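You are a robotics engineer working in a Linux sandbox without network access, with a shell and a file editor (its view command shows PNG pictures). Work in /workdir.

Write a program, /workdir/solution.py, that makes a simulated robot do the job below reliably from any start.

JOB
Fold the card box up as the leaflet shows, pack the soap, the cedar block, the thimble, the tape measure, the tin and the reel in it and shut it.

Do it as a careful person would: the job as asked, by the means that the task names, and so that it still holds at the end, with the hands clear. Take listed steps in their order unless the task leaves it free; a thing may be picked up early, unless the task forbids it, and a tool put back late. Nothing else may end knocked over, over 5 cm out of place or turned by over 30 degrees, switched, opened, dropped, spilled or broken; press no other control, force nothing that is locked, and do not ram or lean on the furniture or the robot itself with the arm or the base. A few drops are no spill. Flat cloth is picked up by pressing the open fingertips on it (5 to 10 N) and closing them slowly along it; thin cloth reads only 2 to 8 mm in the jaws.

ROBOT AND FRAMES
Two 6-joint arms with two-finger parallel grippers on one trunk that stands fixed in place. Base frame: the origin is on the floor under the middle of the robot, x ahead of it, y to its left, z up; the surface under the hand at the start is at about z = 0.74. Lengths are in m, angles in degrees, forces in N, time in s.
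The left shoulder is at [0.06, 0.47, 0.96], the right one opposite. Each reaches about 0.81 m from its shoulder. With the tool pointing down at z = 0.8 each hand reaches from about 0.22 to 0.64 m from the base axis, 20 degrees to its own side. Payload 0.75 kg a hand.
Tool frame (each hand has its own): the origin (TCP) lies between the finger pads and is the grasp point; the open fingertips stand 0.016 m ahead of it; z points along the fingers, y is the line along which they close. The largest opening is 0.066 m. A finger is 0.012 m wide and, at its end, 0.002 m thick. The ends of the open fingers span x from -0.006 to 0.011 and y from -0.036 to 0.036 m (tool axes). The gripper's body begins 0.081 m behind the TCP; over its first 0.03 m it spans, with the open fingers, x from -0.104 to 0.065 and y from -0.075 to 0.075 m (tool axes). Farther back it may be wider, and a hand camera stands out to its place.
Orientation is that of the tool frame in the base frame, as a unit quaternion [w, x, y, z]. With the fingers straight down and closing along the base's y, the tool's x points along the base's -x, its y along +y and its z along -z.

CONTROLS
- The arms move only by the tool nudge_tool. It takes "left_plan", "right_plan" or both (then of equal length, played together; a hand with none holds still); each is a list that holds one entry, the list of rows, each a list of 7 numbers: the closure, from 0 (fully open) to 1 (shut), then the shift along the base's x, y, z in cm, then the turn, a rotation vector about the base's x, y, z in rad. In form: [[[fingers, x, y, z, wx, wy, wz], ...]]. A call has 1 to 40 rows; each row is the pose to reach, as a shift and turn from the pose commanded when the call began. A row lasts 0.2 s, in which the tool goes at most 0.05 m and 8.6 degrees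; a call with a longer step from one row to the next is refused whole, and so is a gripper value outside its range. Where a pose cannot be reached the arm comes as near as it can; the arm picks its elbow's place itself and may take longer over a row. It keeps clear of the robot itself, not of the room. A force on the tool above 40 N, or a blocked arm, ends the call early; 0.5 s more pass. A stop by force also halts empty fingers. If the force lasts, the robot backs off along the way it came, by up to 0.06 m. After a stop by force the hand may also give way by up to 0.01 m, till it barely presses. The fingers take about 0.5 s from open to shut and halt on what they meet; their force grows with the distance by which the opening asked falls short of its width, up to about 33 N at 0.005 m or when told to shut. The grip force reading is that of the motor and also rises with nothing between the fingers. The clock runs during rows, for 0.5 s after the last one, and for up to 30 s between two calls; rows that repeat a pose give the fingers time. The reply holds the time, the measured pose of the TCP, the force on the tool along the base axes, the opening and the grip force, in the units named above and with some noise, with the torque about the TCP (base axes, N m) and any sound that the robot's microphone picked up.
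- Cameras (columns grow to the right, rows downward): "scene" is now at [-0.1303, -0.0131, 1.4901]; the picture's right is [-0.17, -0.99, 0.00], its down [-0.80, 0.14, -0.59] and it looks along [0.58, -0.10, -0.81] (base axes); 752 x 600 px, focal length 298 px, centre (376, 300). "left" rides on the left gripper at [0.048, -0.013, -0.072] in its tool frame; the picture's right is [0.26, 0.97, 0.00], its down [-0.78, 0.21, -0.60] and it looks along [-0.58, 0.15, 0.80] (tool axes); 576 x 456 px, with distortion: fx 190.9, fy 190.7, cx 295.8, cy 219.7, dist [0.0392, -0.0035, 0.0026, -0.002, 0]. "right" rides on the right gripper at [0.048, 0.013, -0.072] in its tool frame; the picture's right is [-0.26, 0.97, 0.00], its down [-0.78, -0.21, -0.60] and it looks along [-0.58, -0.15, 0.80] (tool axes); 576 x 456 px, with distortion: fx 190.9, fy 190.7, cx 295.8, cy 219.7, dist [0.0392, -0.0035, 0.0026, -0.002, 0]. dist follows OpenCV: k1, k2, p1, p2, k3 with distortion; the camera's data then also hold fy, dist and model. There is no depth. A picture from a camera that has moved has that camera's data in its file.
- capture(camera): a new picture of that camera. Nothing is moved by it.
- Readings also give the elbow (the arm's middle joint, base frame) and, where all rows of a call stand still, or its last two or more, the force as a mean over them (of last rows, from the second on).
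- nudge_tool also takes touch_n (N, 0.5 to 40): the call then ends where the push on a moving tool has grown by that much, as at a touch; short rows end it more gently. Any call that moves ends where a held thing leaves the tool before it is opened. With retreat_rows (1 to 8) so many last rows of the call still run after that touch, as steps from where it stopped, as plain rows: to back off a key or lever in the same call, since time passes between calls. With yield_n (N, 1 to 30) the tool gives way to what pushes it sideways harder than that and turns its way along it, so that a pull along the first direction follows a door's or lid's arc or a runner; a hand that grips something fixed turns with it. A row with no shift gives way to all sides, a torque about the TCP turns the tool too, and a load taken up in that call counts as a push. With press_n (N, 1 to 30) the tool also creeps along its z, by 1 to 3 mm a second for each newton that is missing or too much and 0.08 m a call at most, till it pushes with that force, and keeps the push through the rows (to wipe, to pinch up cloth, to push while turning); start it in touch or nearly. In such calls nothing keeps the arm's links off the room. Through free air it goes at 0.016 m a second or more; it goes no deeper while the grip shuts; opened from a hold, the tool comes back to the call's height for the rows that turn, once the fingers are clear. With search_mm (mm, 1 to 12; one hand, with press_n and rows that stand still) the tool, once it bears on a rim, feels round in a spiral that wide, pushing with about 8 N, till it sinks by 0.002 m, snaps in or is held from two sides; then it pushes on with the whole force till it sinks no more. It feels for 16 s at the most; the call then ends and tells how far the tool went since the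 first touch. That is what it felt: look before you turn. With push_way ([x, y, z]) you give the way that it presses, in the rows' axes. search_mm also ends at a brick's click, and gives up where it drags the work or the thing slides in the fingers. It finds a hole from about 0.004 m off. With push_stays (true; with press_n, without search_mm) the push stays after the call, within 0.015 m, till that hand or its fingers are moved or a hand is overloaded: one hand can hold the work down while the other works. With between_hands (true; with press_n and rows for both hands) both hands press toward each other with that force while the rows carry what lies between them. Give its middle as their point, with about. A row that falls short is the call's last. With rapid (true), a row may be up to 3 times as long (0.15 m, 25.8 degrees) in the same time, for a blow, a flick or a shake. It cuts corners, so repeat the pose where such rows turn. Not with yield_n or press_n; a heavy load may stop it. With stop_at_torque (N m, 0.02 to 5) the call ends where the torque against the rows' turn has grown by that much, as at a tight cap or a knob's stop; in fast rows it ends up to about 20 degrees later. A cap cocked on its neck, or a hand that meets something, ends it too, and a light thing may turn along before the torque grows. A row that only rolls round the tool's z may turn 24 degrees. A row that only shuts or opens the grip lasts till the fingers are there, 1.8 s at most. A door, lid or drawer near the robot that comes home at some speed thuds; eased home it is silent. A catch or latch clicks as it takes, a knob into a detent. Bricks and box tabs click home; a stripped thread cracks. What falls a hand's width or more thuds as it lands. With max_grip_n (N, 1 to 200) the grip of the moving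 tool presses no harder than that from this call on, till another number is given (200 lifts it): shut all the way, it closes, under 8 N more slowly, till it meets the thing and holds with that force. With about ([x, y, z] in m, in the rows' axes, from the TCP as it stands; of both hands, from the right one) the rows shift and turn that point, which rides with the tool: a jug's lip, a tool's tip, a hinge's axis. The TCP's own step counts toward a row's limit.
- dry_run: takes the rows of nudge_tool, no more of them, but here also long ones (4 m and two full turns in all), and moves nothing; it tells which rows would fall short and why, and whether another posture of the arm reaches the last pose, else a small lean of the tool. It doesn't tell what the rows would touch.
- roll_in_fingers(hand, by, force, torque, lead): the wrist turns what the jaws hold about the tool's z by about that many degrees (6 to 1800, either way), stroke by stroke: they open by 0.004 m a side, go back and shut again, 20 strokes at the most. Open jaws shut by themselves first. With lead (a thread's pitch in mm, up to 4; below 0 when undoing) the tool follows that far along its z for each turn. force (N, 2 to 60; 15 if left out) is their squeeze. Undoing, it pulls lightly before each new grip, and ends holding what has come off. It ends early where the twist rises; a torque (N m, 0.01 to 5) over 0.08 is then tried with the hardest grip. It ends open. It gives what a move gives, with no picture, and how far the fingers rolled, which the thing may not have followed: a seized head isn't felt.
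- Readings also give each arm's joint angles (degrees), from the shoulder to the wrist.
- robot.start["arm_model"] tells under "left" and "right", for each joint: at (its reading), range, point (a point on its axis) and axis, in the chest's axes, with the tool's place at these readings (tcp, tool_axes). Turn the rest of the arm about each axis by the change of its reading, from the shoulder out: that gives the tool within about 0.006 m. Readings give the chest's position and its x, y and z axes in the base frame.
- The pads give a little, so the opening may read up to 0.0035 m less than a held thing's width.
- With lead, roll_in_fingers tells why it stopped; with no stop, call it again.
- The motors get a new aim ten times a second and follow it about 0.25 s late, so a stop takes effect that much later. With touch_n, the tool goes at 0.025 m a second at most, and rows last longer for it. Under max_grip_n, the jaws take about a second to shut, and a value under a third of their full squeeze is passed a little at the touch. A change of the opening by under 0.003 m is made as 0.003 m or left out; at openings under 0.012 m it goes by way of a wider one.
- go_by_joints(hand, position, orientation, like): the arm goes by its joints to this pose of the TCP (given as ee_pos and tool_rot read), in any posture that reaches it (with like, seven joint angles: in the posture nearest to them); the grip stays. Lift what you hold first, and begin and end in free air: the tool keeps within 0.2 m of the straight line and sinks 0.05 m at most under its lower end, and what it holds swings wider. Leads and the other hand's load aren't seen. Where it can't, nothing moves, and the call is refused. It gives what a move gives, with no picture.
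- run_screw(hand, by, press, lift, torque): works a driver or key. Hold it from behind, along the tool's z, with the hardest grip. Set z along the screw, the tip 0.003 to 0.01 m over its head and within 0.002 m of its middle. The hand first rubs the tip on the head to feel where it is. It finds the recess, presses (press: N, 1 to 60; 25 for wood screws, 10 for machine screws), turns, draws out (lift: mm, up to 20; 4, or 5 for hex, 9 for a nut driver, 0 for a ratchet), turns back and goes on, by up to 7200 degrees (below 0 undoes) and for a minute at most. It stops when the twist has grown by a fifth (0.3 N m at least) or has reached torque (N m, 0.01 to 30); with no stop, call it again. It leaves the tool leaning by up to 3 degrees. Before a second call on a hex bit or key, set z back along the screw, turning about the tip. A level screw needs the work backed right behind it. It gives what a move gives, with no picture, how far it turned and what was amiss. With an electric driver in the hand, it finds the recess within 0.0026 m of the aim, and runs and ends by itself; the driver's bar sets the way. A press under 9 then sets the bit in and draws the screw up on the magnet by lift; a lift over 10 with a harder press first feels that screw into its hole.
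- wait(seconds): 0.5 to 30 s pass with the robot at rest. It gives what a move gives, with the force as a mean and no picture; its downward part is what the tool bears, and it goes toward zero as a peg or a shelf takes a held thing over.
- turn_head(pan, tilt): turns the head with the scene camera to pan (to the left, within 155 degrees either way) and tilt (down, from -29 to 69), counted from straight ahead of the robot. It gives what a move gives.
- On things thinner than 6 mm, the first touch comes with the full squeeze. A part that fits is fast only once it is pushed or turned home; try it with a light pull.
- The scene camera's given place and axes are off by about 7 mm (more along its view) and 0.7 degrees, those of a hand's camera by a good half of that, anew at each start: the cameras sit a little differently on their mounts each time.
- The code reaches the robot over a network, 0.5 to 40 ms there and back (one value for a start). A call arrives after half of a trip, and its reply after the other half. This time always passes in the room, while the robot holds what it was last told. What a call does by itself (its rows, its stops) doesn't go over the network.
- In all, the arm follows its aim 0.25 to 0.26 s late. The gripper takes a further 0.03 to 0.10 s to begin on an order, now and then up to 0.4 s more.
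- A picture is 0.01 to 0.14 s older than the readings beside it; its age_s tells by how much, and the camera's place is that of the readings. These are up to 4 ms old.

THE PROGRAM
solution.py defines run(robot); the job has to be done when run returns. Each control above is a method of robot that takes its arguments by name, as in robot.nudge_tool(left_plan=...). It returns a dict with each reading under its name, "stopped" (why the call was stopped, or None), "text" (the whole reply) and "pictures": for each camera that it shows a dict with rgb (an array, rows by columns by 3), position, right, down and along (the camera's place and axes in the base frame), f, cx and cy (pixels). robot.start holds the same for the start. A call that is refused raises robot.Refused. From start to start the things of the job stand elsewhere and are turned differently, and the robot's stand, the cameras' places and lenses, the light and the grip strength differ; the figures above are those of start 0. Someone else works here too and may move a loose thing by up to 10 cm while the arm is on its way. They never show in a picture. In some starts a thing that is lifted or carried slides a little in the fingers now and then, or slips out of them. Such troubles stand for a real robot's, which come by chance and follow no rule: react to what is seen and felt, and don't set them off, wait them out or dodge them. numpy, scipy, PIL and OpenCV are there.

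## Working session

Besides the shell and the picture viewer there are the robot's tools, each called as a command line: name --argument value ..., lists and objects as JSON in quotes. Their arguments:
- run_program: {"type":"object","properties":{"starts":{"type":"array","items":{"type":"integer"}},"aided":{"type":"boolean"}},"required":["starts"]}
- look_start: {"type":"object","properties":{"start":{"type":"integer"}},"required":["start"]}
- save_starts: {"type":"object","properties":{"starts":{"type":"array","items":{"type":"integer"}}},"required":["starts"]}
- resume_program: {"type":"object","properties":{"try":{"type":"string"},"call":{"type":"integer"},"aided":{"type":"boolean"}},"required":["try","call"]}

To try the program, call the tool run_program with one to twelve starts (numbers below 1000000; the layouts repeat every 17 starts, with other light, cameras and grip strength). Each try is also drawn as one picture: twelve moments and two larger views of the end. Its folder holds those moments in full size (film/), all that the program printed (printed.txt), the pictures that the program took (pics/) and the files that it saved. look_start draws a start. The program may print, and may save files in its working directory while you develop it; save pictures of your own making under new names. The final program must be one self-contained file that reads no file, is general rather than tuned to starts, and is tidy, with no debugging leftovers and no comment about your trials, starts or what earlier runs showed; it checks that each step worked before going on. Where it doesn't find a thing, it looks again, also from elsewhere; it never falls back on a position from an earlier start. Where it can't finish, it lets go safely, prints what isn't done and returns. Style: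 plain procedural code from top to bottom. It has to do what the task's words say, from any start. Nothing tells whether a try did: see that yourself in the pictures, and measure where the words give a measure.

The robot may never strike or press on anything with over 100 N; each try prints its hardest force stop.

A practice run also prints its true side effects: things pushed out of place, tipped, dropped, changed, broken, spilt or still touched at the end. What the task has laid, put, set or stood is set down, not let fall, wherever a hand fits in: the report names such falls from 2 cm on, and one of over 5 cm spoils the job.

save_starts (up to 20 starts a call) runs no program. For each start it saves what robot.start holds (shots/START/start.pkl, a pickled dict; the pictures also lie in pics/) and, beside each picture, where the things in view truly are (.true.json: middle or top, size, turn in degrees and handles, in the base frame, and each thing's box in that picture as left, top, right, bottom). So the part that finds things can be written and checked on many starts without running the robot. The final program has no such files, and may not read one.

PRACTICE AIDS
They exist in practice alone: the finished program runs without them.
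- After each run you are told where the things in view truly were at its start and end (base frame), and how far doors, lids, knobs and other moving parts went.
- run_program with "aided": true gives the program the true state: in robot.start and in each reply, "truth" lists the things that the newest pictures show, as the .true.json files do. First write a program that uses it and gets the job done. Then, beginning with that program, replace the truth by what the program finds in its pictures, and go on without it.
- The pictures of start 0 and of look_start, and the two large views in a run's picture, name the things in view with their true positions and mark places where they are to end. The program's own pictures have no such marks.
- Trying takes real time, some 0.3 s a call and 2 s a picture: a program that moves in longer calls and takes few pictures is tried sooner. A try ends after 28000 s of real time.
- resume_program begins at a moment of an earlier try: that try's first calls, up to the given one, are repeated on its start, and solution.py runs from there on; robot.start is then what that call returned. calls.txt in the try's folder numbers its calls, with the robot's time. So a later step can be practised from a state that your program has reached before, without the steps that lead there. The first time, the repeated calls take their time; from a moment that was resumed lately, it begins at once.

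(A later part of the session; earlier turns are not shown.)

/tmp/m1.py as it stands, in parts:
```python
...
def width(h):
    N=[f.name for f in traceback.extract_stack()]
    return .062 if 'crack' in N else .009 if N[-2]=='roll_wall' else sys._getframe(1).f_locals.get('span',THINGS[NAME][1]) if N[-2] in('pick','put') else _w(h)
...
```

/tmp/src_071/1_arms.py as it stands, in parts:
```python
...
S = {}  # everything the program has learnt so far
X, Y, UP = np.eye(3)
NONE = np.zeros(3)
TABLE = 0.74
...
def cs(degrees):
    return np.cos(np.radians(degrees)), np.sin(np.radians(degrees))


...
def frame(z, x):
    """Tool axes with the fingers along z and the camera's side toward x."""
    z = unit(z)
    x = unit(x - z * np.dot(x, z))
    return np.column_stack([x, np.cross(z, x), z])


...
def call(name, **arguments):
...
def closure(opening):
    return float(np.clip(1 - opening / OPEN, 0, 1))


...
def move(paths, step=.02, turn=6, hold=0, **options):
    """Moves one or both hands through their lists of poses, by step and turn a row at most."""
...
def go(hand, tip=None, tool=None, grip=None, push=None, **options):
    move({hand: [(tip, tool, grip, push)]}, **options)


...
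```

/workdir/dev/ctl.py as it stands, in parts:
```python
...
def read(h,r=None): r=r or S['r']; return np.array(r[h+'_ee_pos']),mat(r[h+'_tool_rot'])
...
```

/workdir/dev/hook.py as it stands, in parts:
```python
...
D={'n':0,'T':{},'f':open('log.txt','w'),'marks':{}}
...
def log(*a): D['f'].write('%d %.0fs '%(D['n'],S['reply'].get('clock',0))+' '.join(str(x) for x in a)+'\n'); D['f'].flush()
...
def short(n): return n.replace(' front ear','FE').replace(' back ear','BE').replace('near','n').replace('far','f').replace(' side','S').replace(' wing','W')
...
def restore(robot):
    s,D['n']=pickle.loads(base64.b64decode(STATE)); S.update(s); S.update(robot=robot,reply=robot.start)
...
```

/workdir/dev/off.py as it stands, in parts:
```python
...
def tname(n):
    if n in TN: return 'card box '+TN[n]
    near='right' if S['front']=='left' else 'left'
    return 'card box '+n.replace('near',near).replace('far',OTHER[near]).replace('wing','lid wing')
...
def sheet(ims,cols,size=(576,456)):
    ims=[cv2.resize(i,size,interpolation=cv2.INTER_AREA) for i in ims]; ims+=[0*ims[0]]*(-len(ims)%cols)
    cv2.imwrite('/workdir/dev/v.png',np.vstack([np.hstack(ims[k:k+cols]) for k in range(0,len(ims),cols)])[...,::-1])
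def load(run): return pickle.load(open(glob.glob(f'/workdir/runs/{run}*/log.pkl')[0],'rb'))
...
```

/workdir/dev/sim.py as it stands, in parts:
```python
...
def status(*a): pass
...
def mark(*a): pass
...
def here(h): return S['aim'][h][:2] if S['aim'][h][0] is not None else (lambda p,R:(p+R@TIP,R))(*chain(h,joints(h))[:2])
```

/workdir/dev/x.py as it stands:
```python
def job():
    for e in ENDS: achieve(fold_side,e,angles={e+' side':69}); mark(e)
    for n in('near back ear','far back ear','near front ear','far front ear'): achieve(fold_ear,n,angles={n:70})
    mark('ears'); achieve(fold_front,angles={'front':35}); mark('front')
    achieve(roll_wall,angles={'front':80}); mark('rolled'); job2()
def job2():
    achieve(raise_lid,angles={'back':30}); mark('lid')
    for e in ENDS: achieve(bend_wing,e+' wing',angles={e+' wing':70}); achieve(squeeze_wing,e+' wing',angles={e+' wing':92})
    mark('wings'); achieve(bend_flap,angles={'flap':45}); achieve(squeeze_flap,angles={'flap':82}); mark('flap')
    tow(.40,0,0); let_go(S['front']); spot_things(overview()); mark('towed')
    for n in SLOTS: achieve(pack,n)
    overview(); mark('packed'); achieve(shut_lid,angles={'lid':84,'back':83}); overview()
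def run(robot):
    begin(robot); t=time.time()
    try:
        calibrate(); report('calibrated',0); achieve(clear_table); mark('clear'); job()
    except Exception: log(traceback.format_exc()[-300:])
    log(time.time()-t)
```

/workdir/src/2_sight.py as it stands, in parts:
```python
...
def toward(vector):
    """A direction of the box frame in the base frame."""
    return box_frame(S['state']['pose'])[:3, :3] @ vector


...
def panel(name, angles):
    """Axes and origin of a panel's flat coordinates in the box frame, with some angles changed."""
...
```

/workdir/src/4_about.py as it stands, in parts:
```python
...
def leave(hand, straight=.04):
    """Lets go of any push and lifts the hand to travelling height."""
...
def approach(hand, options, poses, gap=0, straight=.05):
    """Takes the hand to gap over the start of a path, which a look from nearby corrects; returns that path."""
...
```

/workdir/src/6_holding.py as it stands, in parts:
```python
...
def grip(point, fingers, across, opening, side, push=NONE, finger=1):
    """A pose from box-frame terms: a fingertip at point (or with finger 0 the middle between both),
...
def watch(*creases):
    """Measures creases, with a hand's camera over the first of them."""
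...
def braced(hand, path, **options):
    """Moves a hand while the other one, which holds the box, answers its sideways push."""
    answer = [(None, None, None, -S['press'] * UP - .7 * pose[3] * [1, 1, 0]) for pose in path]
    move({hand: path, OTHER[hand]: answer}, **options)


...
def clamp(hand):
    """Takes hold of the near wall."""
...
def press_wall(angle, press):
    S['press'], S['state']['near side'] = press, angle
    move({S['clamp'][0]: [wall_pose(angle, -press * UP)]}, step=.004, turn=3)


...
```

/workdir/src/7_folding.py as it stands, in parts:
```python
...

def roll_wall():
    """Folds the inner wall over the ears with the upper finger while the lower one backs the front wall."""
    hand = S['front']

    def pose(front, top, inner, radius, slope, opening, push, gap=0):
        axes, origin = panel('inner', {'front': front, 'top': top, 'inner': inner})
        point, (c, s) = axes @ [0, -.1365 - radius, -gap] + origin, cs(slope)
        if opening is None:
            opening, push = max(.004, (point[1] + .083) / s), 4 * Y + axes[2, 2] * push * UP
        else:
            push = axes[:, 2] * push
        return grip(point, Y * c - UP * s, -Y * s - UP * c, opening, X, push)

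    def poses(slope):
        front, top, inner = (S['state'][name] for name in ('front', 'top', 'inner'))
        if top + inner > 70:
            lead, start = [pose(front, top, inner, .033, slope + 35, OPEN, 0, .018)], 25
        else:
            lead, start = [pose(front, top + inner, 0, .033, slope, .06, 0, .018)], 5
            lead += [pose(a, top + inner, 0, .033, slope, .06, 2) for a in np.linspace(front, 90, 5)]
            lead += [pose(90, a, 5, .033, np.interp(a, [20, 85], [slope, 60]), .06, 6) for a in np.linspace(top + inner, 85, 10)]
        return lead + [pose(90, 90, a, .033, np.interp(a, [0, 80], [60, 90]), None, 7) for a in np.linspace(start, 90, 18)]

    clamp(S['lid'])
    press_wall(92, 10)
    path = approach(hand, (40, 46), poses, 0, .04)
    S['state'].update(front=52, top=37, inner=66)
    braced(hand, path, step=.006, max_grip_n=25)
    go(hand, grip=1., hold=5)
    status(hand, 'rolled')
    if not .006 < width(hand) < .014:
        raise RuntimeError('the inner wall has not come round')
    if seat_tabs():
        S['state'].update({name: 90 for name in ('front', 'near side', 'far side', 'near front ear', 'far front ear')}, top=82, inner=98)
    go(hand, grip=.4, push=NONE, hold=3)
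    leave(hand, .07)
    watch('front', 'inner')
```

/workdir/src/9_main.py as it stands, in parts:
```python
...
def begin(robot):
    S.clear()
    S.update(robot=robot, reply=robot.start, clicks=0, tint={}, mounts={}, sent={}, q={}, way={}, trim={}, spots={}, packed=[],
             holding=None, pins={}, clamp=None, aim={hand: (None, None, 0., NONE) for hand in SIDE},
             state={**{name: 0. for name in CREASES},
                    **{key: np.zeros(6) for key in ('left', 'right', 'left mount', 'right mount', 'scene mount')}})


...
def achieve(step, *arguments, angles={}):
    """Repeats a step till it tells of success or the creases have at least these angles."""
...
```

```bash
cd /workdir; cat src/2_sight.py; cat runs/073_start0/log.txt | cut -c1-200; cat dev/dvv.py dev/mk.sh dev/l.sh
```

```text
# ---------------------------------------------------------------- the box's shape

CARD = .003
# panel: its parent, a point of its crease, the way in which it leaves the crease when flat
CREASES = {'front': ('floor', (0, -.0815), (0, -1)), 'top': ('front', (0, -.1295), (0, -1)),
           'inner': ('top', (0, -.1365), (0, -1)), 'back': ('floor', (0, .0815), (0, 1)),
           'lid': ('back', (0, .1297), (0, 1)), 'flap': ('lid', (0, .2828), (0, 1))}
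SHAPES = {name: [(-a, y0), (a, y0), (b, y1), (-b, y1)] for name, (a, y0, b, y1) in {
    'floor': (.0965, -.0815, .0965, .0815), 'front': (.0965, -.0815, .0965, -.1295),
    'top': (.0965, -.1295, .0935, -.1365), 'inner': (.0935, -.1365, .090, -.1845),
    'back': (.0965, .0815, .0965, .1297), 'lid': (.0917, .1297, .0917, .2828),
    'flap': (.086, .2828, .075, .322)}.items()}
ENDS = {'near': 1, 'far': -1}
for end, sign in ENDS.items():
    for part, parent, point, way, corners in (
            ('side', 'floor', (.0965, 0), (sign, 0), [(.0965, -.0785), (.145, -.0785), (.145, .0785), (.0965, .0785)]),
            ('front ear', end + ' side', (.12, -.0785), (0, -1),
             [(.0995, -.0785), (.0995, -.1365), (.130, -.1365), (.1415, -.120), (.143, -.0785)]),
            ('back ear', end + ' side', (.12, .0785), (0, 1),
             [(.0995, .0785), (.0995, .1325), (.131, .1325), (.142, .116), (.143, .0785)]),
            ('wing', 'lid', (.0917, .2), (sign, 0),
             [(.0917, .133), (.118, .153), (.1317, .178), (.1317, .258), (.0917, .275)])):
        CREASES[f'{end} {part}'] = parent, (sign * point[0], point[1]), way
        SHAPES[f'{end} {part}'] = [(sign * x, y) for x, y in corners]
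CORNERS = np.array([[(x, y, CARD / 2, 1) for x, y in (shape + shape[-1:])[:5]] for shape in SHAPES.values()])
SPACING = .006


def rim_points():
    """Points along all panel edges: panel number, flat place and outward direction."""
    found = []
    for number, corners in enumerate(CORNERS):
        for a, b in zip(corners, np.roll(corners, -1, 0)):
            count = int(np.linalg.norm(b - a) / SPACING)
            for t in (np.arange(count) + .5) / max(count, 1):
                out = unit([a[1] - b[1], b[0] - a[0], 0, 0])
                found.append((number, a + t * (b - a), out * np.sign(out @ (a - corners.mean(0)))))
    return [np.array(column) for column in zip(*found)]


def crease_twist(point, way):
    twist = np.zeros((4, 4))
    twist[2, :2], twist[:2, 2] = way, np.negative(way)
    twist[:3, 3] = -twist[:3, :3] @ [*point, CARD / 2]
    return twist


RIM_PANEL, RIM_POINT, RIM_OUT = rim_points()
TWISTS = {name: crease_twist(point, way) for name, (_, point, way) in CREASES.items()}


def box_frame(pose):
    """pose: x, y toward the front hand's side, and turn in degrees."""
    (c, s), m = cs(pose[2]), SIDE[S['front']]
    return np.array([[-c, s, 0, pose[0]], [-m * s, -m * c, 0, m * pose[1]], [0, 0, 1, TABLE], [0, 0, 0, 1]])


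def at(*point):
    """A point of the box frame in the base frame."""
    return box_frame(S['state']['pose'])[:3] @ [*point, 1]


def toward(vector):
    """A direction of the box frame in the base frame."""
    return box_frame(S['state']['pose'])[:3, :3] @ vector


def hinge(name, angle):
    c, s = cs(angle)
    return np.eye(4) + s * TWISTS[name] + (1 - c) * TWISTS[name] @ TWISTS[name]


def placements(state):
    """For each panel the matrix from flat coordinates to the base frame."""
    placed = {'floor': box_frame(state['pose'])}
    for name, (parent, _, _) in CREASES.items():
        placed[name] = placed[parent] @ hinge(name, state[name])
    return np.array([placed[name] for name in SHAPES])


def panel(name, angles):
    """Axes and origin of a panel's flat coordinates in the box frame, with some angles changed."""
    matrix = np.eye(4)
    while name != 'floor':
        matrix = hinge(name, angles.get(name, S['state'][name])) @ matrix
        name = CREASES[name][0]
    return matrix[:3, :3], matrix[:3, 3]


# ---------------------------------------------------------------- pictures

CARD_TINT = np.array([.305, -.155])  # log red/green and log blue/green, beyond the table's


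def table_tint(tints):
    """The camera's colour cast, from the pair of peaks that table and card make."""
    counts, reds, blues = np.histogram2d(*tints.reshape(-1, 2).T, 100, [[-.5, .5], [-.7, .3]])
    counts = cv2.GaussianBlur(counts, (0, 0), 1.5)
    pairs = counts * np.sqrt(np.roll(counts, -np.round(100 * CARD_TINT).astype(int), (0, 1)))
    i, j = np.unravel_index(pairs.argmax(), pairs.shape)
    return np.array([reds[i], blues[j]]) + .005


def take(name):
    """A picture in three channels: log brightness, warmth (table 0, card 1), greyness (table 0, grey 1)."""
    picture = call('capture', camera=name)['pictures'][name]
    red, green, blue = cv2.split(np.log(cv2.GaussianBlur(picture['rgb'].astype(np.float32), (0, 0), .8) + 4))
    tints = np.dstack([red - green, blue - green])
    if name not in S['tint']:
        S['tint'][name] = table_tint(tints[green > 4])
    mix = np.column_stack([CARD_TINT / (CARD_TINT @ CARD_TINT), [2.4, 4.7]])
    image = np.dstack([(red + green) / 2, (tints - S['tint'][name]) @ mix]).astype(np.float32)
    axes = Rotation.from_matrix(np.column_stack([picture[k] for k in ('right', 'down', 'along')])).as_matrix()
    view = {'name': name, 'image': image, 'place': np.array(picture['position']), 'axes': axes,
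            'focal': np.array([picture['f'], picture.get('fy', picture['f'])]),
            'centre': np.array([picture['cx'], picture['cy']]) - .5, 'dist': picture.get('dist', np.zeros(5))}
    if name in SIDE:
        tcp, tool = reading(name)
        place = S['mounts'].setdefault(name, tool.T @ (view['place'] - tcp))
        view.update(joints=joints(name), place=place, axes=tool.T @ axes)
    return view


def shifted(place, axes, error):
    return place + error[:3], rot(error[3:]) @ axes


def camera(view, state):
    name = view['name']
    place, axes = shifted(view['place'], view['axes'], state[name + ' mount'])
    if name not in SIDE:
        return place, axes
    tcp, tool = chain(name, view['joints'] + state[name])[:2]
    return tcp + tool @ place, tool @ axes


def project(view, points, place, axes):
    seen = (points - place) @ axes
    depth = np.maximum(seen[..., 2], .002)
    x, y = seen[..., 0] / depth, seen[..., 1] / depth
    k1, k2, p1, p2, _ = view['dist']
    r2 = np.minimum(x * x + y * y, 5)
    gain = 1 + k1 * r2 + k2 * r2 * r2
    bent = [x * gain + 2 * p1 * x * y + p2 * (r2 + 2 * x * x), y * gain + 2 * p2 * x * y + p1 * (r2 + 2 * y * y)]
    return np.stack(bent, -1) * view['focal'] + view['centre']


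def sample(image, pixels):
    """The image at these pixels; outside the picture it reads dark grey."""
    values = cv2.remap(image, pixels.reshape(len(pixels), -1, 2).astype(np.float32), None, cv2.INTER_LINEAR,
                       borderValue=(3, 0, 1))
    return values.reshape(pixels.shape[:-1] + image.shape[2:])


def is_card(values):
    return values[..., 1] > .6


def is_table(values):
    return (np.abs(values[..., 1]) < .4) & (np.abs(values[..., 2]) < .45)


def cast(placed, origin, rays):
    """The first panel that each ray meets (-1 for none) and the multiple of the ray at which it does."""
    corners = np.einsum('pij,pkj->kpi', placed[:, :3], CORNERS) - origin
    normals = np.cross(corners[1] - corners[0], corners[2] - corners[1])
    offsets = (normals * corners[0]).sum(1)[:, None]
    fences = np.cross(corners, np.roll(corners, -1, 0)) * np.sign(offsets)
    inside = (fences.astype(np.float32) @ rays.T.astype(np.float32)).min(0) >= -1e-9
    depths = np.where(inside, np.abs(offsets / (normals @ rays.T + 1e-15)), np.inf)
    return np.where(inside.any(0), depths.argmin(0), -1), depths.min(0)


def normals_in_picture(view, points, along, outward, eye):
    """Pixels of edge points, the edges' outward normals there, and pixels to a metre along them."""
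    pixels = project(view, points, *eye)
    tangent = project(view, points + 1e-4 * along, *eye) - pixels + 1e-9
    normal = unit(tangent[:, ::-1] * [1, -1])
    normal *= np.sign(((project(view, points + 1e-4 * outward, *eye) - pixels) * normal).sum(1, keepdims=True))
    return pixels, normal, 1e4 * np.linalg.norm(tangent, axis=1)


def visible_edges(view, state):
    """The rim points at which the picture should show an edge; free ones have no card behind them."""
    placed, eye = placements(state), camera(view, state)
    matrices = placed[RIM_PANEL, :3]
    points, outward = np.einsum('nij,nj->ni', matrices, RIM_POINT), np.einsum('nij,nj->ni', matrices, RIM_OUT)
    face, rays = matrices[:, :, 2], points - eye[0]
    distance, along = np.linalg.norm(rays, axis=1), np.cross(outward, face)
    lift = -CARD / 2 * np.sign((face * rays).sum(1) * (outward * rays).sum(1))[:, None]
    beyond = unit(np.cross(along, rays))
    beyond *= (np.sign((beyond * outward).sum(1)) * (.002 + 2 * distance / view['focal'][0]))[:, None]
    unhidden = cast(placed, eye[0], rays - .002 * outward)[1] > 1 - .004 / distance
    behind, depth = cast(placed, eye[0], rays + beyond)
    bent = np.abs((placed[behind, :3, 2] * face).sum(1)) < .9
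    pixels, normal, scale = normals_in_picture(view, points + lift * face, along, outward, eye)
    shown = np.all((pixels > 4) & (pixels < np.array(view['image'].shape[1::-1]) - 5), 1)
    keep = shown & unhidden & (depth > 1 - .012 / distance) & (bent | (depth > 1 + .02 / distance)) & (distance > .05)
    edges = {'panel': RIM_PANEL, 'flat': RIM_POINT + lift * [0, 0, 1, 0], 'pixel': pixels, 'normal': normal,
             'length': scale * SPACING, 'free': behind < 0, 'distance': distance}
    return {key: value[keep] for key, value in edges.items()}


def profiles(image, pixels, normals, reach):
    offsets = np.arange(-reach, reach + .1, .5)
    return offsets, sample(image, pixels[:, None] + offsets[:, None] * normals[:, None])


def edge_strength(view, edges, reach):
    """Along each edge's normal, how much the picture looks like that edge (0 to 1)."""
    offsets, values = profiles(view['image'], edges['pixel'], edges['normal'], reach + 3)
    slope = gaussian_filter1d(values, 1.6, axis=1, order=1)[:, 6:-6]
    inner, outer = values[:, :-12], values[:, 12:]
    backdrop = is_table(outer) | ((outer[..., 0] > 4.8) & ~is_card(outer))
    free = np.clip(-slope[..., 1] / .1, 0, None) * (is_card(inner) & backdrop)
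    folded = np.abs(slope[..., 0]) / .05 * (is_card(inner) & is_card(outer))
    strength = np.where(edges['free'][:, None], np.maximum(free, .4 * folded), folded)
    return offsets[6:-6], strength / (1 + strength)


def peak(offsets, strength):
    """Offset of the best response in each row, nearer ones preferred, and that response."""
    rows = np.arange(len(strength))
    best = np.clip((strength * (1 - .3 * np.abs(offsets) / offsets[-1])).argmax(1), 1, len(offsets) - 2)
    a, b, c = (strength[rows, best + k] for k in (-1, 0, 1))
    return offsets[best] + np.clip(.25 * (c - a) / np.maximum(2 * b - a - c, 1e-4), -.5, .5), b


def fit(misses, start, slack, softness):
    """Robust least squares for a vector that is expected within slack of zero."""
    x, base = start, misses(start)
    slopes = np.column_stack([(misses(start + .01 * d) - base) / .01 for d in np.diag(slack)])
    for _ in range(8):
        weight = .2 / (1 + ((base + slopes @ ((x - start) / slack)) / softness)**2)
        target = slopes @ (start / slack) - base
        x = slack * np.linalg.solve(slopes.T @ (weight[:, None] * slopes) + np.eye(len(x)), slopes.T @ (weight * target))
    return x


def refine(views, slack, reaches=(6, 4, 3)):
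    """Moves the parts of the state named in slack till the box's edges lie on those in the pictures."""
    prior = dict(S['state'])
    slacks = [np.atleast_1d(v) for v in slack.values()] + [np.repeat([.0006, .003], 3)] * len(views)
    splits = np.cumsum([len(v) for v in slacks])[:-1]

    def unpack(x):
        parts = np.split(x, splits)
        changed = {key: prior[key] + part.reshape(np.shape(prior[key])) for key, part in zip(slack, parts)}
        return {**prior, **changed}, parts[len(slack):]

    def misses(x):
        state, wobbles = unpack(x)
        placed, result = placements(state), [np.zeros(0)]
        for view, wobble, (number, flat, target, normal) in zip(views, wobbles, matches):
            points = np.einsum('nij,nj->ni', placed[number, :3], flat)
            result.append(((project(view, points, *shifted(*camera(view, state), wobble)) - target) * normal).sum(1))
        return np.concatenate(result)

    x = np.zeros(sum(map(len, slacks)))
    for reach in reaches:
        matches = []
        for view in views:
            edges = visible_edges(view, S['state'])
            if len(edges['free']):
                offset, strength = peak(*edge_strength(view, edges, reach))
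                good = (strength > .3) & (edges['free'] | (reach < 8))
                target = edges['pixel'] + offset[:, None] * edges['normal']
                trust = np.where(edges['free'], 1, .5) / np.hypot(.6, .0007 * view['focal'][0] / edges['distance'])
                edges = edges['panel'][good], edges['flat'][good], target[good], (edges['normal'] * trust[:, None])[good]
            else:
                edges = edges['panel'], edges['flat'], edges['pixel'], edges['normal']
            matches.append(edges)
        x = fit(misses, x, np.concatenate(slacks), max(1, reach / 4))
        S['state'] = unpack(x)[0]


def landmarks(view):
    """Rays to points around the box, with +1 where the picture shows card before the table and -1 for table."""
    eye = camera(view, S['state'])
    step = 3 if view['name'] == 'scene' else 5
    pixels = np.mgrid[2:view['image'].shape[1]:step, 2:view['image'].shape[0]:step].reshape(2, -1).T
    lens = np.vstack([np.column_stack([np.diag(view['focal']), view['centre']]), UP])
    flat = cv2.undistortPoints(pixels[:, None].astype(float), lens, np.array(view['dist'], float))[:, 0]
    rays = np.column_stack([flat, np.ones(len(flat))]) @ eye[1].T
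    ground = eye[0] + rays * ((TABLE - eye[0][2]) / np.minimum(rays[:, 2], -1e-3))[:, None]
    values = view['image'][pixels[:, 1], pixels[:, 0]]
    votes = (is_card(values) & (ground[:, 0] > S['edge'] + .01)).astype(float) - is_table(values)
    keep = (votes != 0) & (ground[:, 0] < .75) & (np.abs(ground[:, 1]) < .45)
    return eye[0], rays[keep], votes[keep] * step**2


def agreement(views, state):
    """How well the box in this state explains the pictures, in pixels of matched edge."""
    total = 0
    for view in views:
        if 'marks' not in view:
            view['marks'] = landmarks(view)
        origin, rays, votes = view['marks']
        total += votes[cast(placements(state), origin, rays)[0] >= 0].sum() / 8
        edges = visible_edges(view, state)
        if len(edges['free']):
            total += ((edge_strength(view, edges, 1.5)[1].max(1) - .25) * edges['length']).sum()
    return total


def search(views, key, candidates, handicaps=0):
    scores = np.array([agreement(views, {**S['state'], key: value}) for value in candidates]) - handicaps
    S['state'][key] = candidates[scores.argmax()]


def search_pose(views, sizes):
    """Shifts and turns the box, in steps of these sizes, as long as it explains the pictures better."""
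    for size in sizes:
        for _ in range(6):
            pose = S['state']['pose']
            steps = np.diag([size, size, 250 * size])
            search(views, 'pose', [pose, *(pose + steps), *(pose - steps)])
            if S['state']['pose'] is pose:
                break


def matched(views):
    """The share of the box's outline before the table that lies where the state puts it."""
    hits = total = 0
    for view in views:
        edges = visible_edges(view, S['state'])
        if len(edges['free']):
            values = profiles(view['image'], edges['pixel'], edges['normal'], 2.5)[1]
            inner, outer = values[:, 0], values[:, -1]
            ground = edges['free'] & (is_table(inner) | is_table(outer))
            hits, total = hits + (ground & is_card(inner)).sum(), total + ground.sum()
    return (hits + 4) / (total + 5)


def finger_mount(views):
    """How a hand's camera really sits, from the edges of the open fingers in its pictures."""
    view, light = views[0], np.mean([np.exp(v['image'][..., 0] - 4) for v in views], 0)
    lines = []
    for s in (1, -1):
        heel, toe = np.array([-.0015, s * OPEN / 2, .016]), np.array([.0082, s * OPEN / 2, .016])
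        inner, outer = np.array([-.353, s * .0964, -1]), np.array([.2085, s * .42, -1])
        for a, b, count in ((heel + .0015 * X, toe - .0015 * X, 8), (heel + .002 * inner, heel + .05 * inner, 20),
                            (toe + s * .0025 * Y + .002 * outer, toe + s * .0025 * Y + .03 * outer, 14)):
            lines += [(p, unit(b - a), unit(p - [.003, s * .037, 0])) for p in np.linspace(a, b, count)]
    points, along, outward = map(np.array, zip(*lines))
    error = np.zeros(6)
    for reach in (30, 20, 12, 8, 5, 3, 3):
        pixels, normals, _ = normals_in_picture(view, points, along, outward, shifted(view['place'], view['axes'], error))
        offsets, values = profiles(light, pixels, normals, reach)
        offset, strength = peak(offsets, gaussian_filter1d(values, 1.6, axis=1, order=1))
        targets, trust = pixels + offset[:, None] * normals, 3 * normals * (strength > .02)[:, None]
        error = fit(lambda e: ((project(view, points, *shifted(view['place'], view['axes'], e)) - targets) * trust).sum(1),
                    error, np.repeat([.004, .005], 3), reach)
    return error


def look(hands, creases=()):
    """Brings the box's pose and these creases up to date, with the scene camera and these hands' cameras."""
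    views = [take(name) for name in ('scene', *hands)]
    expected = {name: S['state'][name] for name in creases}
    angles = np.arange(-16, 130, 4.)
    for sizes in ((), (.012, .006), (.04, .02, .01, .005)):
        search_pose(views, sizes)
        for name, angle in expected.items():
            search(views, name, angles, .3 * np.minimum(np.abs(angles - angle), 30))
        refine(views, {'pose': [.005, .005, 2], **dict.fromkeys(expected, 5)}, (8, 5, 3))
        share = matched(views)
        if share > .7:
            break
    if share < .45:
        raise RuntimeError('the box is not as expected')
    return share


397 654s    chose run 40
401 658s look l 0.90 0.417 0.017 -0.9 err -6 -2 0.1 | 
404 659s start front 51 top 1 inner 7 nS 92 fS ? nFE 88 fFE 88 box 0.4230 0.0190 0.7410 0 clk 0
404 659s     l tip [  -0.3 -168.    41.8] err [-0.3 -0.7  0. ] F [ 2. -1.  0.] w 0.0603
407 663s p6 front 90 top 4 inner 9 nS 92 fS ? nFE 90 fFE 91 box 0.4230 0.0190 0.7410 0 clk 0
407 663s     l tip [  0.5 -93.   66.8] err [0.5 1.3 0.8] F [ 2. -3.  1.] w 0.0601
410 664s p10 front 91 top 21 inner 20 nS 91 fS ? nFE 98 fFE 96 box 0.4230 0.0180 0.7410 0 clk 0
410 664s     l tip [  2.  -74.   61.8] err [2.  4.1 2. ] F [ 2. -3.  3.] w 0.0603
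413 666s p13 front 91 top 43 inner 20 nS 91 fS ? nFE 98 fFE 104 box 0.4230 0.0180 0.7410 0 clk 0
413 666s     l tip [  2.2 -65.1  52. ] err [2.2 4.7 2.3] F [ 2. -1.  6.] w 0.0606
416 667s p16 front 89 top 69 inner 20 nS 91 fS 85 nFE 90 fFE 108 box 0.4230 0.0180 0.7410 0 clk 0
416 667s     l tip [  2.3 -63.2  38.3] err [2.3 4.3 1.7] F [2. 1. 5.] w 0.0608
419 668s p19 front 90 top 82 inner 19 nS 91 fS 91 nFE 90 fFE 108 box 0.4230 0.0170 0.7410 0 clk 0
419 668s     l tip [  2.6 -59.   34.3] err [2.6 3.6 1.2] F [ 1. -4.  8.] w 0.0455
420 670s    ! stopped in row 3 (left hand): the held thing left the tool; the commanded pose is now the measured one
424 672s p22 front 88 top 75 inner 46 nS 92 fS 87 nFE 90 fFE 91 box 0.4230 0.0160 0.7410 0 clk 0
424 672s     l tip [  4.  -59.9  27.6] err [ 4.   4.2 -0.3] F [ 1. -4.  5.] w 0.0403
425 674s    ! stopped in row 3 (left hand): the held thing left the tool; the commanded pose is now the measured one
429 675s p25 front 90 top 83 inner 50 nS 92 fS 89 nFE 90 fFE 93 box 0.4230 0.0150 0.7410 0 clk 0
429 675s     l tip [  3.5 -61.7  24.8] err [3.5 4.8 1.4] F [ 1. -4.  6.] w 0.033
432 676s p28 front 90 top 92 inner 52 nS 92 fS 90 nFE 90 fFE 93 box 0.4230 0.0150 0.7410 0 clk 0
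432 676s     l tip [  3.  -64.2  22.7] err [3.  5.6 2.7] F [ 3. -5.  5.] w 0.027
435 677s p31 front 90 top 98 inner 59 nS 92 fS 90 nFE 90 fFE 91 box 0.4230 0.0150 0.7410 0 clk 0
435 677s     l tip [  2.5 -67.2  22. ] err [2.5 6.6 4.3] F [ 4. -6.  5.] w 0.0198
438 678s p34 front 90 top 98 inner 59 nS 92 fS 90 nFE 90 fFE 90 box 0.4230 0.0150 0.7410 0 clk 0
438 678s     l tip [  2.6 -67.3  22.2] err [ 2.6 10.7  5.7] F [-1.  2.  2.] w 0.0192
442 680s squeezed front 90 top 98 inner 60 nS 92 fS 90 nFE 90 fFE 90 box 0.4230 0.0150 0.7410 0 clk 0
442 680s     l tip [  2.6 -67.6  22.3] err [ 2.6 10.4  5.8] F [-2.  2.  1.] w 0.0192
446 682s rolled back front 89 top 78 inner 91 nS 92 fS 89 nFE ? fFE ? box 0.4230 0.0140 0.7410 0 clk 0
446 682s     l tip [  2.3 -70.4  23.8] err [-0.3 -2.8  1.5] F [-0. -1.  3.] w 0.0138
# dvv.py COLS SCALE run:n ... : logged pictures with the state's outline
exec(open('/workdir/dev/off.py').read()); ims=[]
for a in sys.argv[3:]:
    run,n=a.split(':'); run=glob.glob(f'/workdir/runs/{run}*')[0].split('/')[-1] if '_' not in run else run
    for k in n.split(','):
        e=dv1(run,int(k)); adopt(e); v=feed(e); im=draw(v,e['pic'],S['state'],1 if e['cam']!='scene' else 2)
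        if e['cam']=='scene':
            u=(2*project(v,at(0,.05,.04),*camera(v,S['state']))).astype(int); im=im[max(0,u[1]-171):u[1]+171,max(0,u[0]-216):u[0]+216].copy()
        cv2.putText(im,'%d %s'%(e['n'],e['cam']),(5,20),0,.6,(255,255,0),2); ims.append(im)
s=float(sys.argv[2]); sheet(ims,int(sys.argv[1]),(int(576*s),int(456*s)))
#!/bin/bash
# mk.sh [dev files] : sources + hook + given dev files -> solution.py
cd /workdir/dev; cat ../src/[1-9]_*.py hook.py "$@" > ../solution.py; python3 -m py_compile ../solution.py
#!/bin/bash
# l.sh N [grep -v pattern]: logs of the last N runs
for d in $(ls -d /workdir/runs/* | tail -${1:-1}); do echo "== $(basename $d)"; grep -vE "${2:-^$}" $d/log.txt | cut -c1-190; done
```

```bash
cd /workdir; cat > dev/raw.py <<'E'
# raw.py COLS SCALE run:n,n : raw logged pictures
import sys,glob,pickle,cv2,numpy as np
ims=[]; s=float(sys.argv[2])
for a in sys.argv[3:]:
    run,n=a.split(':'); d=sorted(glob.glob(f'/workdir/runs/{run}*'))[0]
    for k in n.split(','):
        e=pickle.load(open(f'{d}/dv/{int(k):04d}.pkl','rb')); im=e['pic']['rgb'][:,:,::-1].copy()
        if e['cam']=='scene': im=cv2.resize(im[190:418,232:520],(576,456),interpolation=cv2.INTER_CUBIC)
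        im=cv2.resize(im,(int(576*s),int(456*s)),interpolation=cv2.INTER_AREA)
        cv2.putText(im,'%d %s'%(e['n'],e['cam']),(5,20),0,.6,(255,255,0),2); ims.append(im)
c=int(sys.argv[1])
while len(ims)%c: ims.append(0*ims[0])
cv2.imwrite('/workdir/dev/v.png',np.vstack([np.hstack(ims[i:i+c]) for i in range(0,len(ims),c)]))
E
ls runs/073_start0/dv | tail -12; python3 dev/raw.py 3 0.9 073:440,441,442,444,445,446
```

```text
0431.pkl
0432.pkl
0434.pkl
0435.pkl
0437.pkl
0438.pkl
0440.pkl
0441.pkl
0442.pkl
0444.pkl
0445.pkl
0446.pkl
```

View /workdir/dev/v.png

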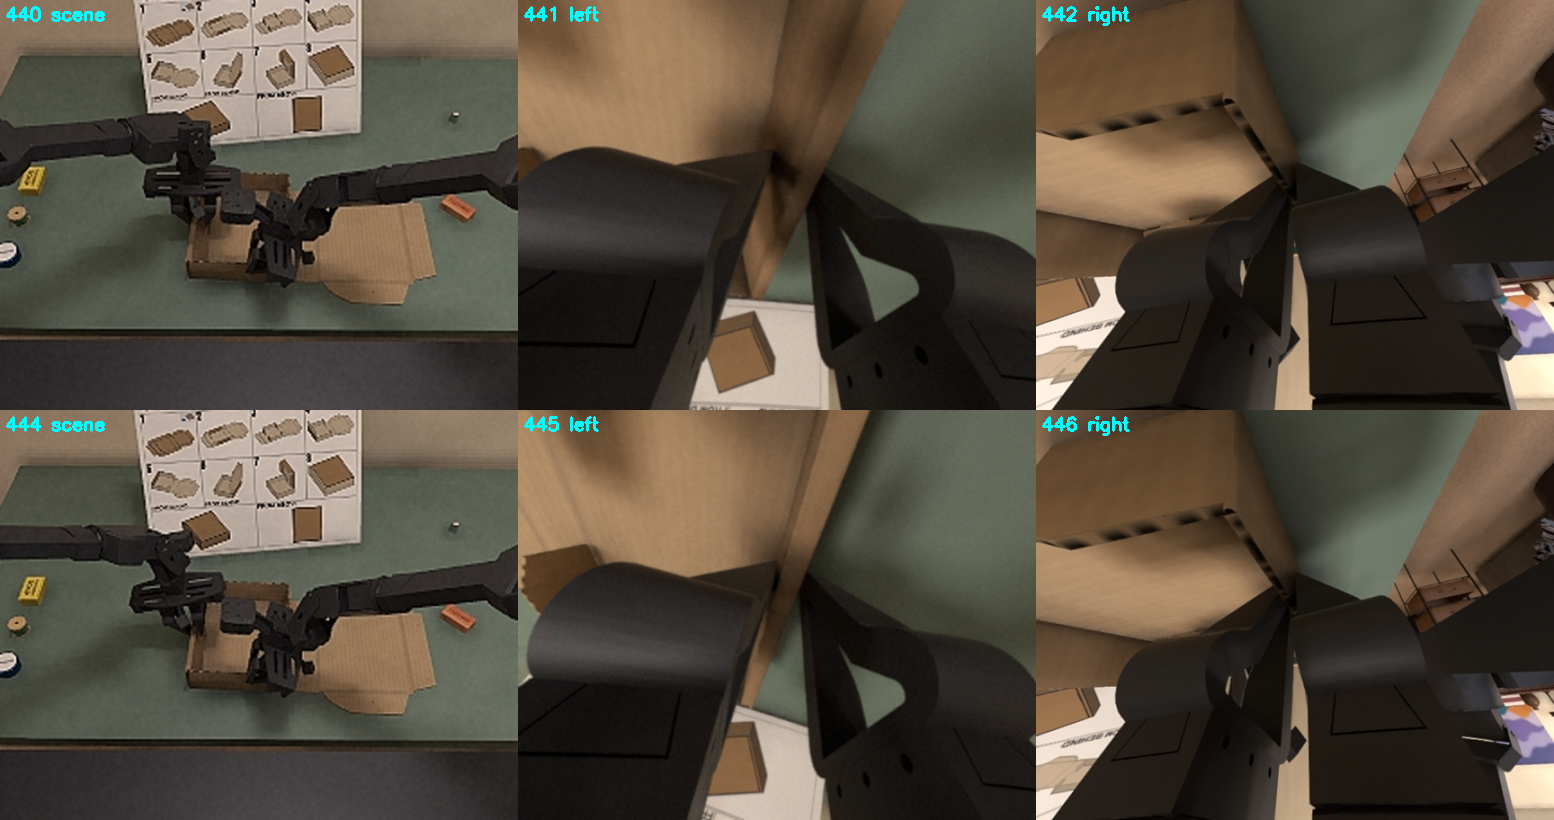

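```bash
cd /workdir; cat > dev/snap.py <<'E'
ALL=['front','top','inner','near side','far side','near front ear','far front ear']
def snap(tag,cams=None,names=None,hand=None):
    n=D['n']
    for c in cams or ('scene',): call('capture',camera=c)
    o=[]
    for k in names or ALL:
        t=D['T'].get(tname(k)); o.append('%s %s'%(short(k),'%.0f'%t['now'] if t and t['n']>n else '?'))
    b=D['T']['card box']; log(tag,' '.join(o),'box %.4f %.4f %.4f'%tuple(b['centre']),b['tilt'],'clk',S['clicks']); status(hand or S['front'])
E
cat > dev/e.py <<'E'
def run(robot):
    begin(robot); restore(robot); hand=S['front']
    try:
        def pose(front, top, inner, radius, slope, opening, push, gap=0):
            axes, origin = panel('inner', {'front': front, 'top': top, 'inner': inner})
            point, (c, s) = axes @ [0, -.1365 - radius, -gap] + origin, cs(slope)
            if opening is None:
                opening, push = max(.004, (point[1] + .083) / s), 4 * Y + (axes[2, 2] * push + 3 * axes[2, 1]) * UP
            else:
                push = axes[:, 2] * push
            return grip(point, Y * c - UP * s, -Y * s - UP * c, opening, X, push)
        def poses(slope):
            front, top, inner = (S['state'][name] for name in ('front', 'top', 'inner'))
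            lead = [pose(front, top + inner, 0, .033, slope, .06, 0, .018)]
            lead += [pose(a, top + inner, 0, .033, slope, .06, 2) for a in np.linspace(front, 90, 5)]
            lead += [pose(90, a, 5, .033, np.interp(a, [20, 85], [slope, 60]), .06, 6) for a in np.linspace(top + inner, 85, 10)]
            return lead + [pose(90, 90 - 18 * t, 5 + 103 * t, .033 - .005 * t, np.interp(t, [0, .7], [60, 90]), None, 7) for t in np.linspace(0, 1, 18)]
        def astride(z,roll,press):
            c,s=cs(roll); return grip(np.array([0,-.078,z]),-UP*c-Y*s,Y*c-UP*s,0,X,-press*UP,0)
        def rock(a,b,press):
            go(hand,push=NONE,max_grip_n=6); move({hand:[astride(.022,a,0)]},turn=3); go(hand,hold=3,max_grip_n=200); snap('rock from %d'%a)
            move({hand:[astride(.022,b,press)]},turn=3,hold=3); snap('rock to %d'%b,('scene','left'))
        clamp(S['lid']); press_wall(92, 10); path = approach(hand, (40, 46), poses, 0, .04); snap('start')
        for a,b in((0,16),(16,22),(22,26),(26,30),(30,34)):
            braced(hand,path[a:b],step=.006,max_grip_n=25); snap('p%d'%b)
        go(hand,grip=1.,hold=5,max_grip_n=200); snap('squeezed',('scene','left'))
        for i in range(3):
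            if width(hand)<.0108: break
            rock(7*(i>0),-10,0)
        mark('squeezed')
        for i in range(2):
            if S['clicks']: break
            rock(-7,9,12+8*i)
        for g,f in((12,25),(18,33)):
            if S['clicks']: break
            go(hand,push=NONE,max_grip_n=5); move({hand:[astride(.026,0,-6)]},step=.004,hold=1); move({hand:[astride(.026,0,0)]}); go(hand,hold=2,max_grip_n=g); move({hand:[astride(.022,0,f)]},hold=5); snap('stroke %d'%g)
        if S['clicks']:
            go(hand, grip=.4, push=NONE, hold=3); leave(hand, .07); snap('left')
    except Exception: log(traceback.format_exc()[-300:])
E
dev/mk.sh st.py snap.py e.py
```

```text
(no output)
```

resume_program --try "072_start0" --call 396 --aided true

```text
start 0: the program ran to its end; ended at 709 s after 60 calls; force stops 0; side effects: care box right side is still touched; picture: runs/074_start0/film.png
truly, at the start (base frame, m): card box middle [0.425, 0.047, 0.741], turned 144.0 degrees; soap middle [0.531, 0.334, 0.75], turned 32.0 degrees; card box inside top [0.424, 0.046, 0.743], turned 144.0 degrees; cedar block middle [0.473, -0.372, 0.749], turned -135.0 degrees; thimble middle [0.721, -0.424, 0.751], turned 57.0 degrees; tape measure middle [0.518, -0.258, 0.748], turned 41.0 degrees; tin middle [0.446, 0.262, 0.749], turned 106.0 degrees; reel middle [0.571, 0.256, 0.752], turned 67.0 degrees; drum head middle [0.368, -0.855, 0.749], turned -90.0 degrees; card box right side middle [0.328, 0.118, 0.741], turned to 0.0 degrees (shut 90.0, open 0.0); drum shell middle [0.565, -0.82, 0.802], turned -90.0 degrees; card box right front ear middle [0.392, 0.205, 0.741], turned to -0.0 degrees (shut 90.0, open 0.0); card box right back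 ear middle [0.266, 0.034, 0.741], turned to 0.0 degrees (shut 90.0, open 0.0); card box front wall middle [0.488, 0.132, 0.741], turned to -0.0 degrees (shut 90.0, open 0.0); card box wall top middle [0.504, 0.154, 0.741], turned to -0.0 degrees (shut 90.0, open 0.0); card box inner wall middle [0.52, 0.176, 0.741], turned to -0.0 degrees (shut 90.0, open 0.0)
truly, at the end (base frame, m): card box middle [0.423, 0.018, 0.741], turned 180.0 degrees; soap middle [0.531, 0.405, 0.75], turned -180.0 degrees; card box inside top [0.423, 0.017, 0.743], turned 180.0 degrees; cedar block middle [0.473, -0.372, 0.749], turned -135.0 degrees; thimble middle [0.721, -0.424, 0.751], turned 57.0 degrees; tin middle [0.367, 0.404, 0.749], turned 106.0 degrees; reel middle [0.445, 0.405, 0.752], turned 102.0 degrees; card box right side middle [0.327, 0.019, 0.766], turned to 91.1 degrees (shut 90.0, open 0.0); card box right back ear middle [0.353, -0.06, 0.765], turned to 87.6 degrees (shut 90.0, open 0.0); card box wall top middle [0.423, 0.097, 0.79], turned to 80.1 degrees (shut 90.0, open 0.0); card box inner wall middle [0.423, 0.093, 0.767], turned to 98.9 degrees (shut 90.0, open 0.0); card box front wall middle [0.423, 0.1, 0.766], turned to 89.5 degrees (shut 90.0, open 0.0); card box back wall middle [0.422, -0.087, 0.741], turned to 0.0 degrees (shut 90.0, open 0.0); card box left back ear middle [0.492, -0.062, 0.766], turned to 86.8 degrees (shut 90.0, open 0.0); card box left side middle [0.52, 0.018, 0.766], turned to 88.9 degrees (shut 90.0, open 0.0); card box right lid wing middle [0.311, -0.19, 0.742], turned to 0.3 degrees (shut 90.0, open 0.0)
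truly, parts that move: card box right side turns from 90 (shut) to 0 (open) degrees: 0 at the start, 0 to 91.8 on the way, 91.1 at the end; card box right front ear turns from 90 (shut) to 0 (open) degrees: -0 at the start, -0 to 91.2 on the way, 89.6 at the end; card box right back ear turns from 90 (shut) to 0 (open) degrees: 0 at the start, 0 to 87.6 on the way, 87.6 at the end; card box front wall turns from 90 (shut) to 0 (open) degrees: -0 at the start, -0 to 90.6 on the way, 89.5 at the end; card box wall top turns from 90 (shut) to 0 (open) degrees: -0 at the start, -0 to 97.9 on the way, 80.1 at the end; card box inner wall turns from 90 (shut) to 0 (open) degrees: -0 at the start, -0 to 119.7 on the way, 98.9 at the end; card box back wall turns from 90 (shut) to 0 (open) degrees: 0 at the start, 0 to 0 on the way, 0 at the end; card box left front ear turns from 90 (shut) to 0 (open) degrees: 87.6 at the start, 87.6 to 108.1 on the way, 89.6 at the end
```

```bash
cd /workdir; dev/l.sh 1
```

```text
== 074_start0
397 654s    chose run 40
401 658s look l 0.88 0.417 0.017 -0.9 err -6 -2 0.1 | 
403 659s start front 51 top 1 inner 7 nS 92 fS ? nFE 88 fFE 88 box 0.4230 0.0190 0.7410 0 clk 0
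403 659s     l tip [   0.5 -167.9   42.4] err [ 0.5 -0.6  0.7] F [ 2. -0.  1.] w 0.0603
405 665s p16 front 90 top 70 inner 20 nS 91 fS 85 nFE 90 fFE 108 box 0.4230 0.0190 0.7410 0 clk 0
405 665s     l tip [  2.3 -64.   38. ] err [2.3 3.5 1.4] F [1. 0. 5.] w 0.0608
407 667s p22 front 90 top 84 inner 24 nS 91 fS 92 nFE 90 fFE 104 box 0.4230 0.0180 0.7410 0 clk 0
407 667s     l tip [  1.3 -61.8  35. ] err [1.3 2.9 5. ] F [ 6. -8. 10.] w 0.039
409 668s p26 front 91 top 84 inner 44 nS 91 fS 89 nFE 91 fFE 93 box 0.4230 0.0170 0.7410 0 clk 0
409 668s     l tip [  0.6 -65.3  31.6] err [0.6 3.1 5.1] F [ 4. -7.  6.] w 0.0291
410 670s    ! stopped in row 4 (left hand): the held thing left the tool; the commanded pose is now the measured one
413 672s p30 front 90 top 98 inner 54 nS 91 fS 90 nFE 90 fFE 90 box 0.4230 0.0170 0.7410 0 clk 0
413 672s     l tip [  0.3 -69.7  29.7] err [0.3 3.5 5.4] F [ 1. -4.  1.] w 0.0187
415 673s p34 front 90 top 97 inner 60 nS 91 fS 90 nFE 90 fFE 90 box 0.4240 0.0160 0.7410 0 clk 0
415 673s     l tip [ -0.3 -70.2  29.8] err [-0.3  8.   6.1] F [-3.  1.  1.] w 0.0164
418 675s squeezed front 90 top 97 inner 60 nS 91 fS 90 nFE 90 fFE 90 box 0.4240 0.0160 0.7410 0 clk 0
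418 675s     l tip [ -0.3 -70.4  29.8] err [-0.3  7.8  6.2] F [-3. -0. -1.] w 0.0161
422 678s rock from 0 front 89 top 97 inner 61 nS 91 fS 90 nFE ? fFE ? box 0.4240 0.0160 0.7410 0 clk 0
422 678s     l tip [ -0.2 -71.2  29.7] err [-0.2  6.8  7.7] F [ 1. -1.  5.] w 0.0156
425 680s rock to -10 front 89 top 96 inner 63 nS 91 fS 90 nFE ? fFE ? box 0.4240 0.0160 0.7410 0 clk 0
425 680s     l tip [ -0.4 -72.1  31. ] err [-0.4  5.9  9. ] F [-0.  2.  5.] w 0.0146
429 684s rock from 7 front 89 top 93 inner 66 nS 91 fS 90 nFE ? fFE ? box 0.4240 0.0160 0.7410 0 clk 0
429 684s     l tip [ -0.3 -72.1  31.4] err [-0.3  5.9  9.4] F [ 3. -4.  6.] w 0.0161
432 687s rock to -10 front 89 top 72 inner 101 nS 91 fS 88 nFE ? fFE ? box 0.4240 0.0160 0.7410 0 clk 0
432 687s     l tip [ -0.9 -73.6  32.3] err [-0.9  4.4 10.3] F [0. 1. 7.] w 0.0109
436 691s rock from 7 front 90 top 70 inner 110 nS 91 fS 88 nFE ? fFE ? box 0.4240 0.0160 0.7410 0 clk 0
436 691s     l tip [ -1.2 -74.4  30.5] err [-1.2  3.6  8.5] F [ 5. -5.  7.] w 0.0091
439 693s rock to -10 front 90 top 58 inner 120 nS 91 fS 88 nFE ? fFE ? box 0.4240 0.0160 0.7420 0 clk 0
439 693s     l tip [ -1.3 -72.9  30.8] err [-1.3  5.1  8.8] F [-1.  4.  4.] w 0.0099
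439 693s MARK squeezed
443 696s rock from -7 front 89 top 71 inner 104 nS 91 fS 88 nFE ? fFE ? box 0.4240 0.0160 0.7410 0 clk 0
443 696s     l tip [ -0.6 -74.1  29.6] err [-0.6  3.9  7.6] F [ 3. -2.  8.] w 0.0104
446 698s rock to 9 front 90 top 72 inner 108 nS 91 fS 88 nFE ? fFE ? box 0.4240 0.0160 0.7410 0 clk 0
446 698s     l tip [ -1.1 -74.8  27.9] err [-1.1  3.2  5.9] F [ 2. -4. 16.] w 0.0094
447 700s    ! heard: click, click
450 703s rock from -7 front 90 top 80 inner 101 nS 91 fS 89 nFE ? fFE ? box 0.4230 0.0170 0.7420 0 clk 2
450 703s     l tip [  0.2 -74.8  24.9] err [0.2 3.2 2.9] F [-3.  4. -2.] w 0.0096
453 705s rock to 9 front 90 top 81 inner 100 nS 91 fS 89 nFE ? fFE ? box 0.4230 0.0180 0.7410 0 clk 2
453 705s     l tip [  1.2 -76.6  23.9] err [1.2 1.4 1.9] F [ 3. -5. 20.] w 0.0096
456 709s left front 90 top 80 inner 99 nS 91 fS 89 nFE ? fFE ? box 0.4230 0.0180 0.7410 0 clk 2
456 709s     l tip [  9.6 -84.8 127.9] err [ 1.6  1.3 -2.1] F [-2.  4. -1.] w 0.0395
```

```bash
cd /workdir; python3 - <<'E'
s=open('src/7_folding.py').read()
i=s.index('def roll_wall():')
s=s[:i]+'''def roll_wall():
    """Folds the inner wall over the ears with the upper finger while the lower one backs the front wall."""
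    hand, upright, rolled = S['front'], S['state']['front'], S['state']['top'] + S['state']['inner']

    def poses(lean):
        def pose(front, turn, push, gap=0):
            top = min(turn, np.interp(turn, [95, 180], [90, 72]))
            axes, origin = panel('inner', {'front': front, 'top': top, 'inner': turn - top})
            point = axes @ [0, -.1365 - np.interp(turn, [95, 180], [.033, .031]), -gap] + origin
            c, s = cs(np.interp(turn, [25, 90, 155], [lean, 60, 90]))
            opening, push = .06, axes[:, 2] * push
            if front == 90 and turn > 92:
                opening, push = max(.004, (point[1] + .083) / s), 4 * Y + (push[2] + 3 * axes[2, 1]) * UP
            return grip(point, Y * c - UP * s, -Y * s - UP * c, opening, X, push)

        return ([pose(upright, rolled, 0, .018)] + [pose(a, rolled, 2) for a in np.linspace(upright, 89, 5)]
                + [pose(90, a, 6.5) for a in np.linspace(rolled, 180, 30)])

    clamp(S['lid'])
    press_wall(92, 10)
    path = approach(hand, (40, 46), poses, 0, .04)
    S['state'].update(front=52, top=37, inner=60)
    braced(hand, path, step=.006, max_grip_n=25)
    if seat_tabs():
        S['state'].update({name: 90 for name in ('front', 'near side', 'far side', 'near front ear', 'far front ear')}, top=80, inner=99)
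    go(hand, grip=.3, push=NONE, hold=3)
    leave(hand, .07)
    watch('front', 'inner')


def seat_tabs():
    """The jaws sit astride front and inner wall.  Tilted back they lift the tabs over the floor,
    tilted forward and loosened they draw them down into their slots."""
    hand, S['clicks'] = S['front'], 0

    def tilt(angle, press=0, grip=1., height=None, **options):
        (c, s), tip = cs(angle), here(hand)[0]
        tip[2] = TABLE + height if height else tip[2]
        go(hand, tip, frame(toward(-UP * c - Y * s), toward(X)), grip, -press * UP, turn=3, step=.004, **options)
        status(hand, 'tilt %d' % angle)

    def grip_anew(angle):
        tilt(angle, grip=closure(width(hand) + .006), hold=1)
        tilt(angle, grip=None, height=.027)
        go(hand, grip=1., hold=4, max_grip_n=200)

    go(hand, grip=1., hold=4, max_grip_n=200)
    for press in (15, 18, 22, 26, 30):
        if not .006 < width(hand) < .026:
            break
        tilt(-13, -2, hold=3)
        if width(hand) < .0125:
            tilt(7, press, hold=2)
            for squeeze in (18, 12, 8):
                if not S['clicks']:
                    go(hand, hold=2, max_grip_n=squeeze)
                    status(hand, 'squeeze %d' % squeeze)
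        if S['clicks']:
            return True
        grip_anew(3)
    return False
'''
open('src/7_folding.py','w').write(s)
E
cat > dev/e.py <<'E'
_status=status
def status(h,tag=''):
    if tag.startswith(('tilt','squeeze ')):
        n=D['n']; call('capture',camera='scene'); tag+=' '+' '.join('%s %.0f'%(k,D['T'][tname(k)]['now']) for k in('front','top','inner') if D['T'][tname(k)]['n']>n)
    _status(h,tag)
def run(robot):
    begin(robot); restore(robot)
    try:
        achieve(roll_wall,angles={'front':80}); mark('rolled'); job2()
    except Exception: log(traceback.format_exc()[-300:])
E
python3 - <<'E'
s=open('/workdir/dev/x.py').read()
open('/workdir/dev/jobs.py','w').write(s[:s.index('def run(')])
open('/workdir/dev/x.py','w').write(s[s.index('def run('):])
E
dev/mk.sh st.py jobs.py e.py
```

```text
(no output)
```

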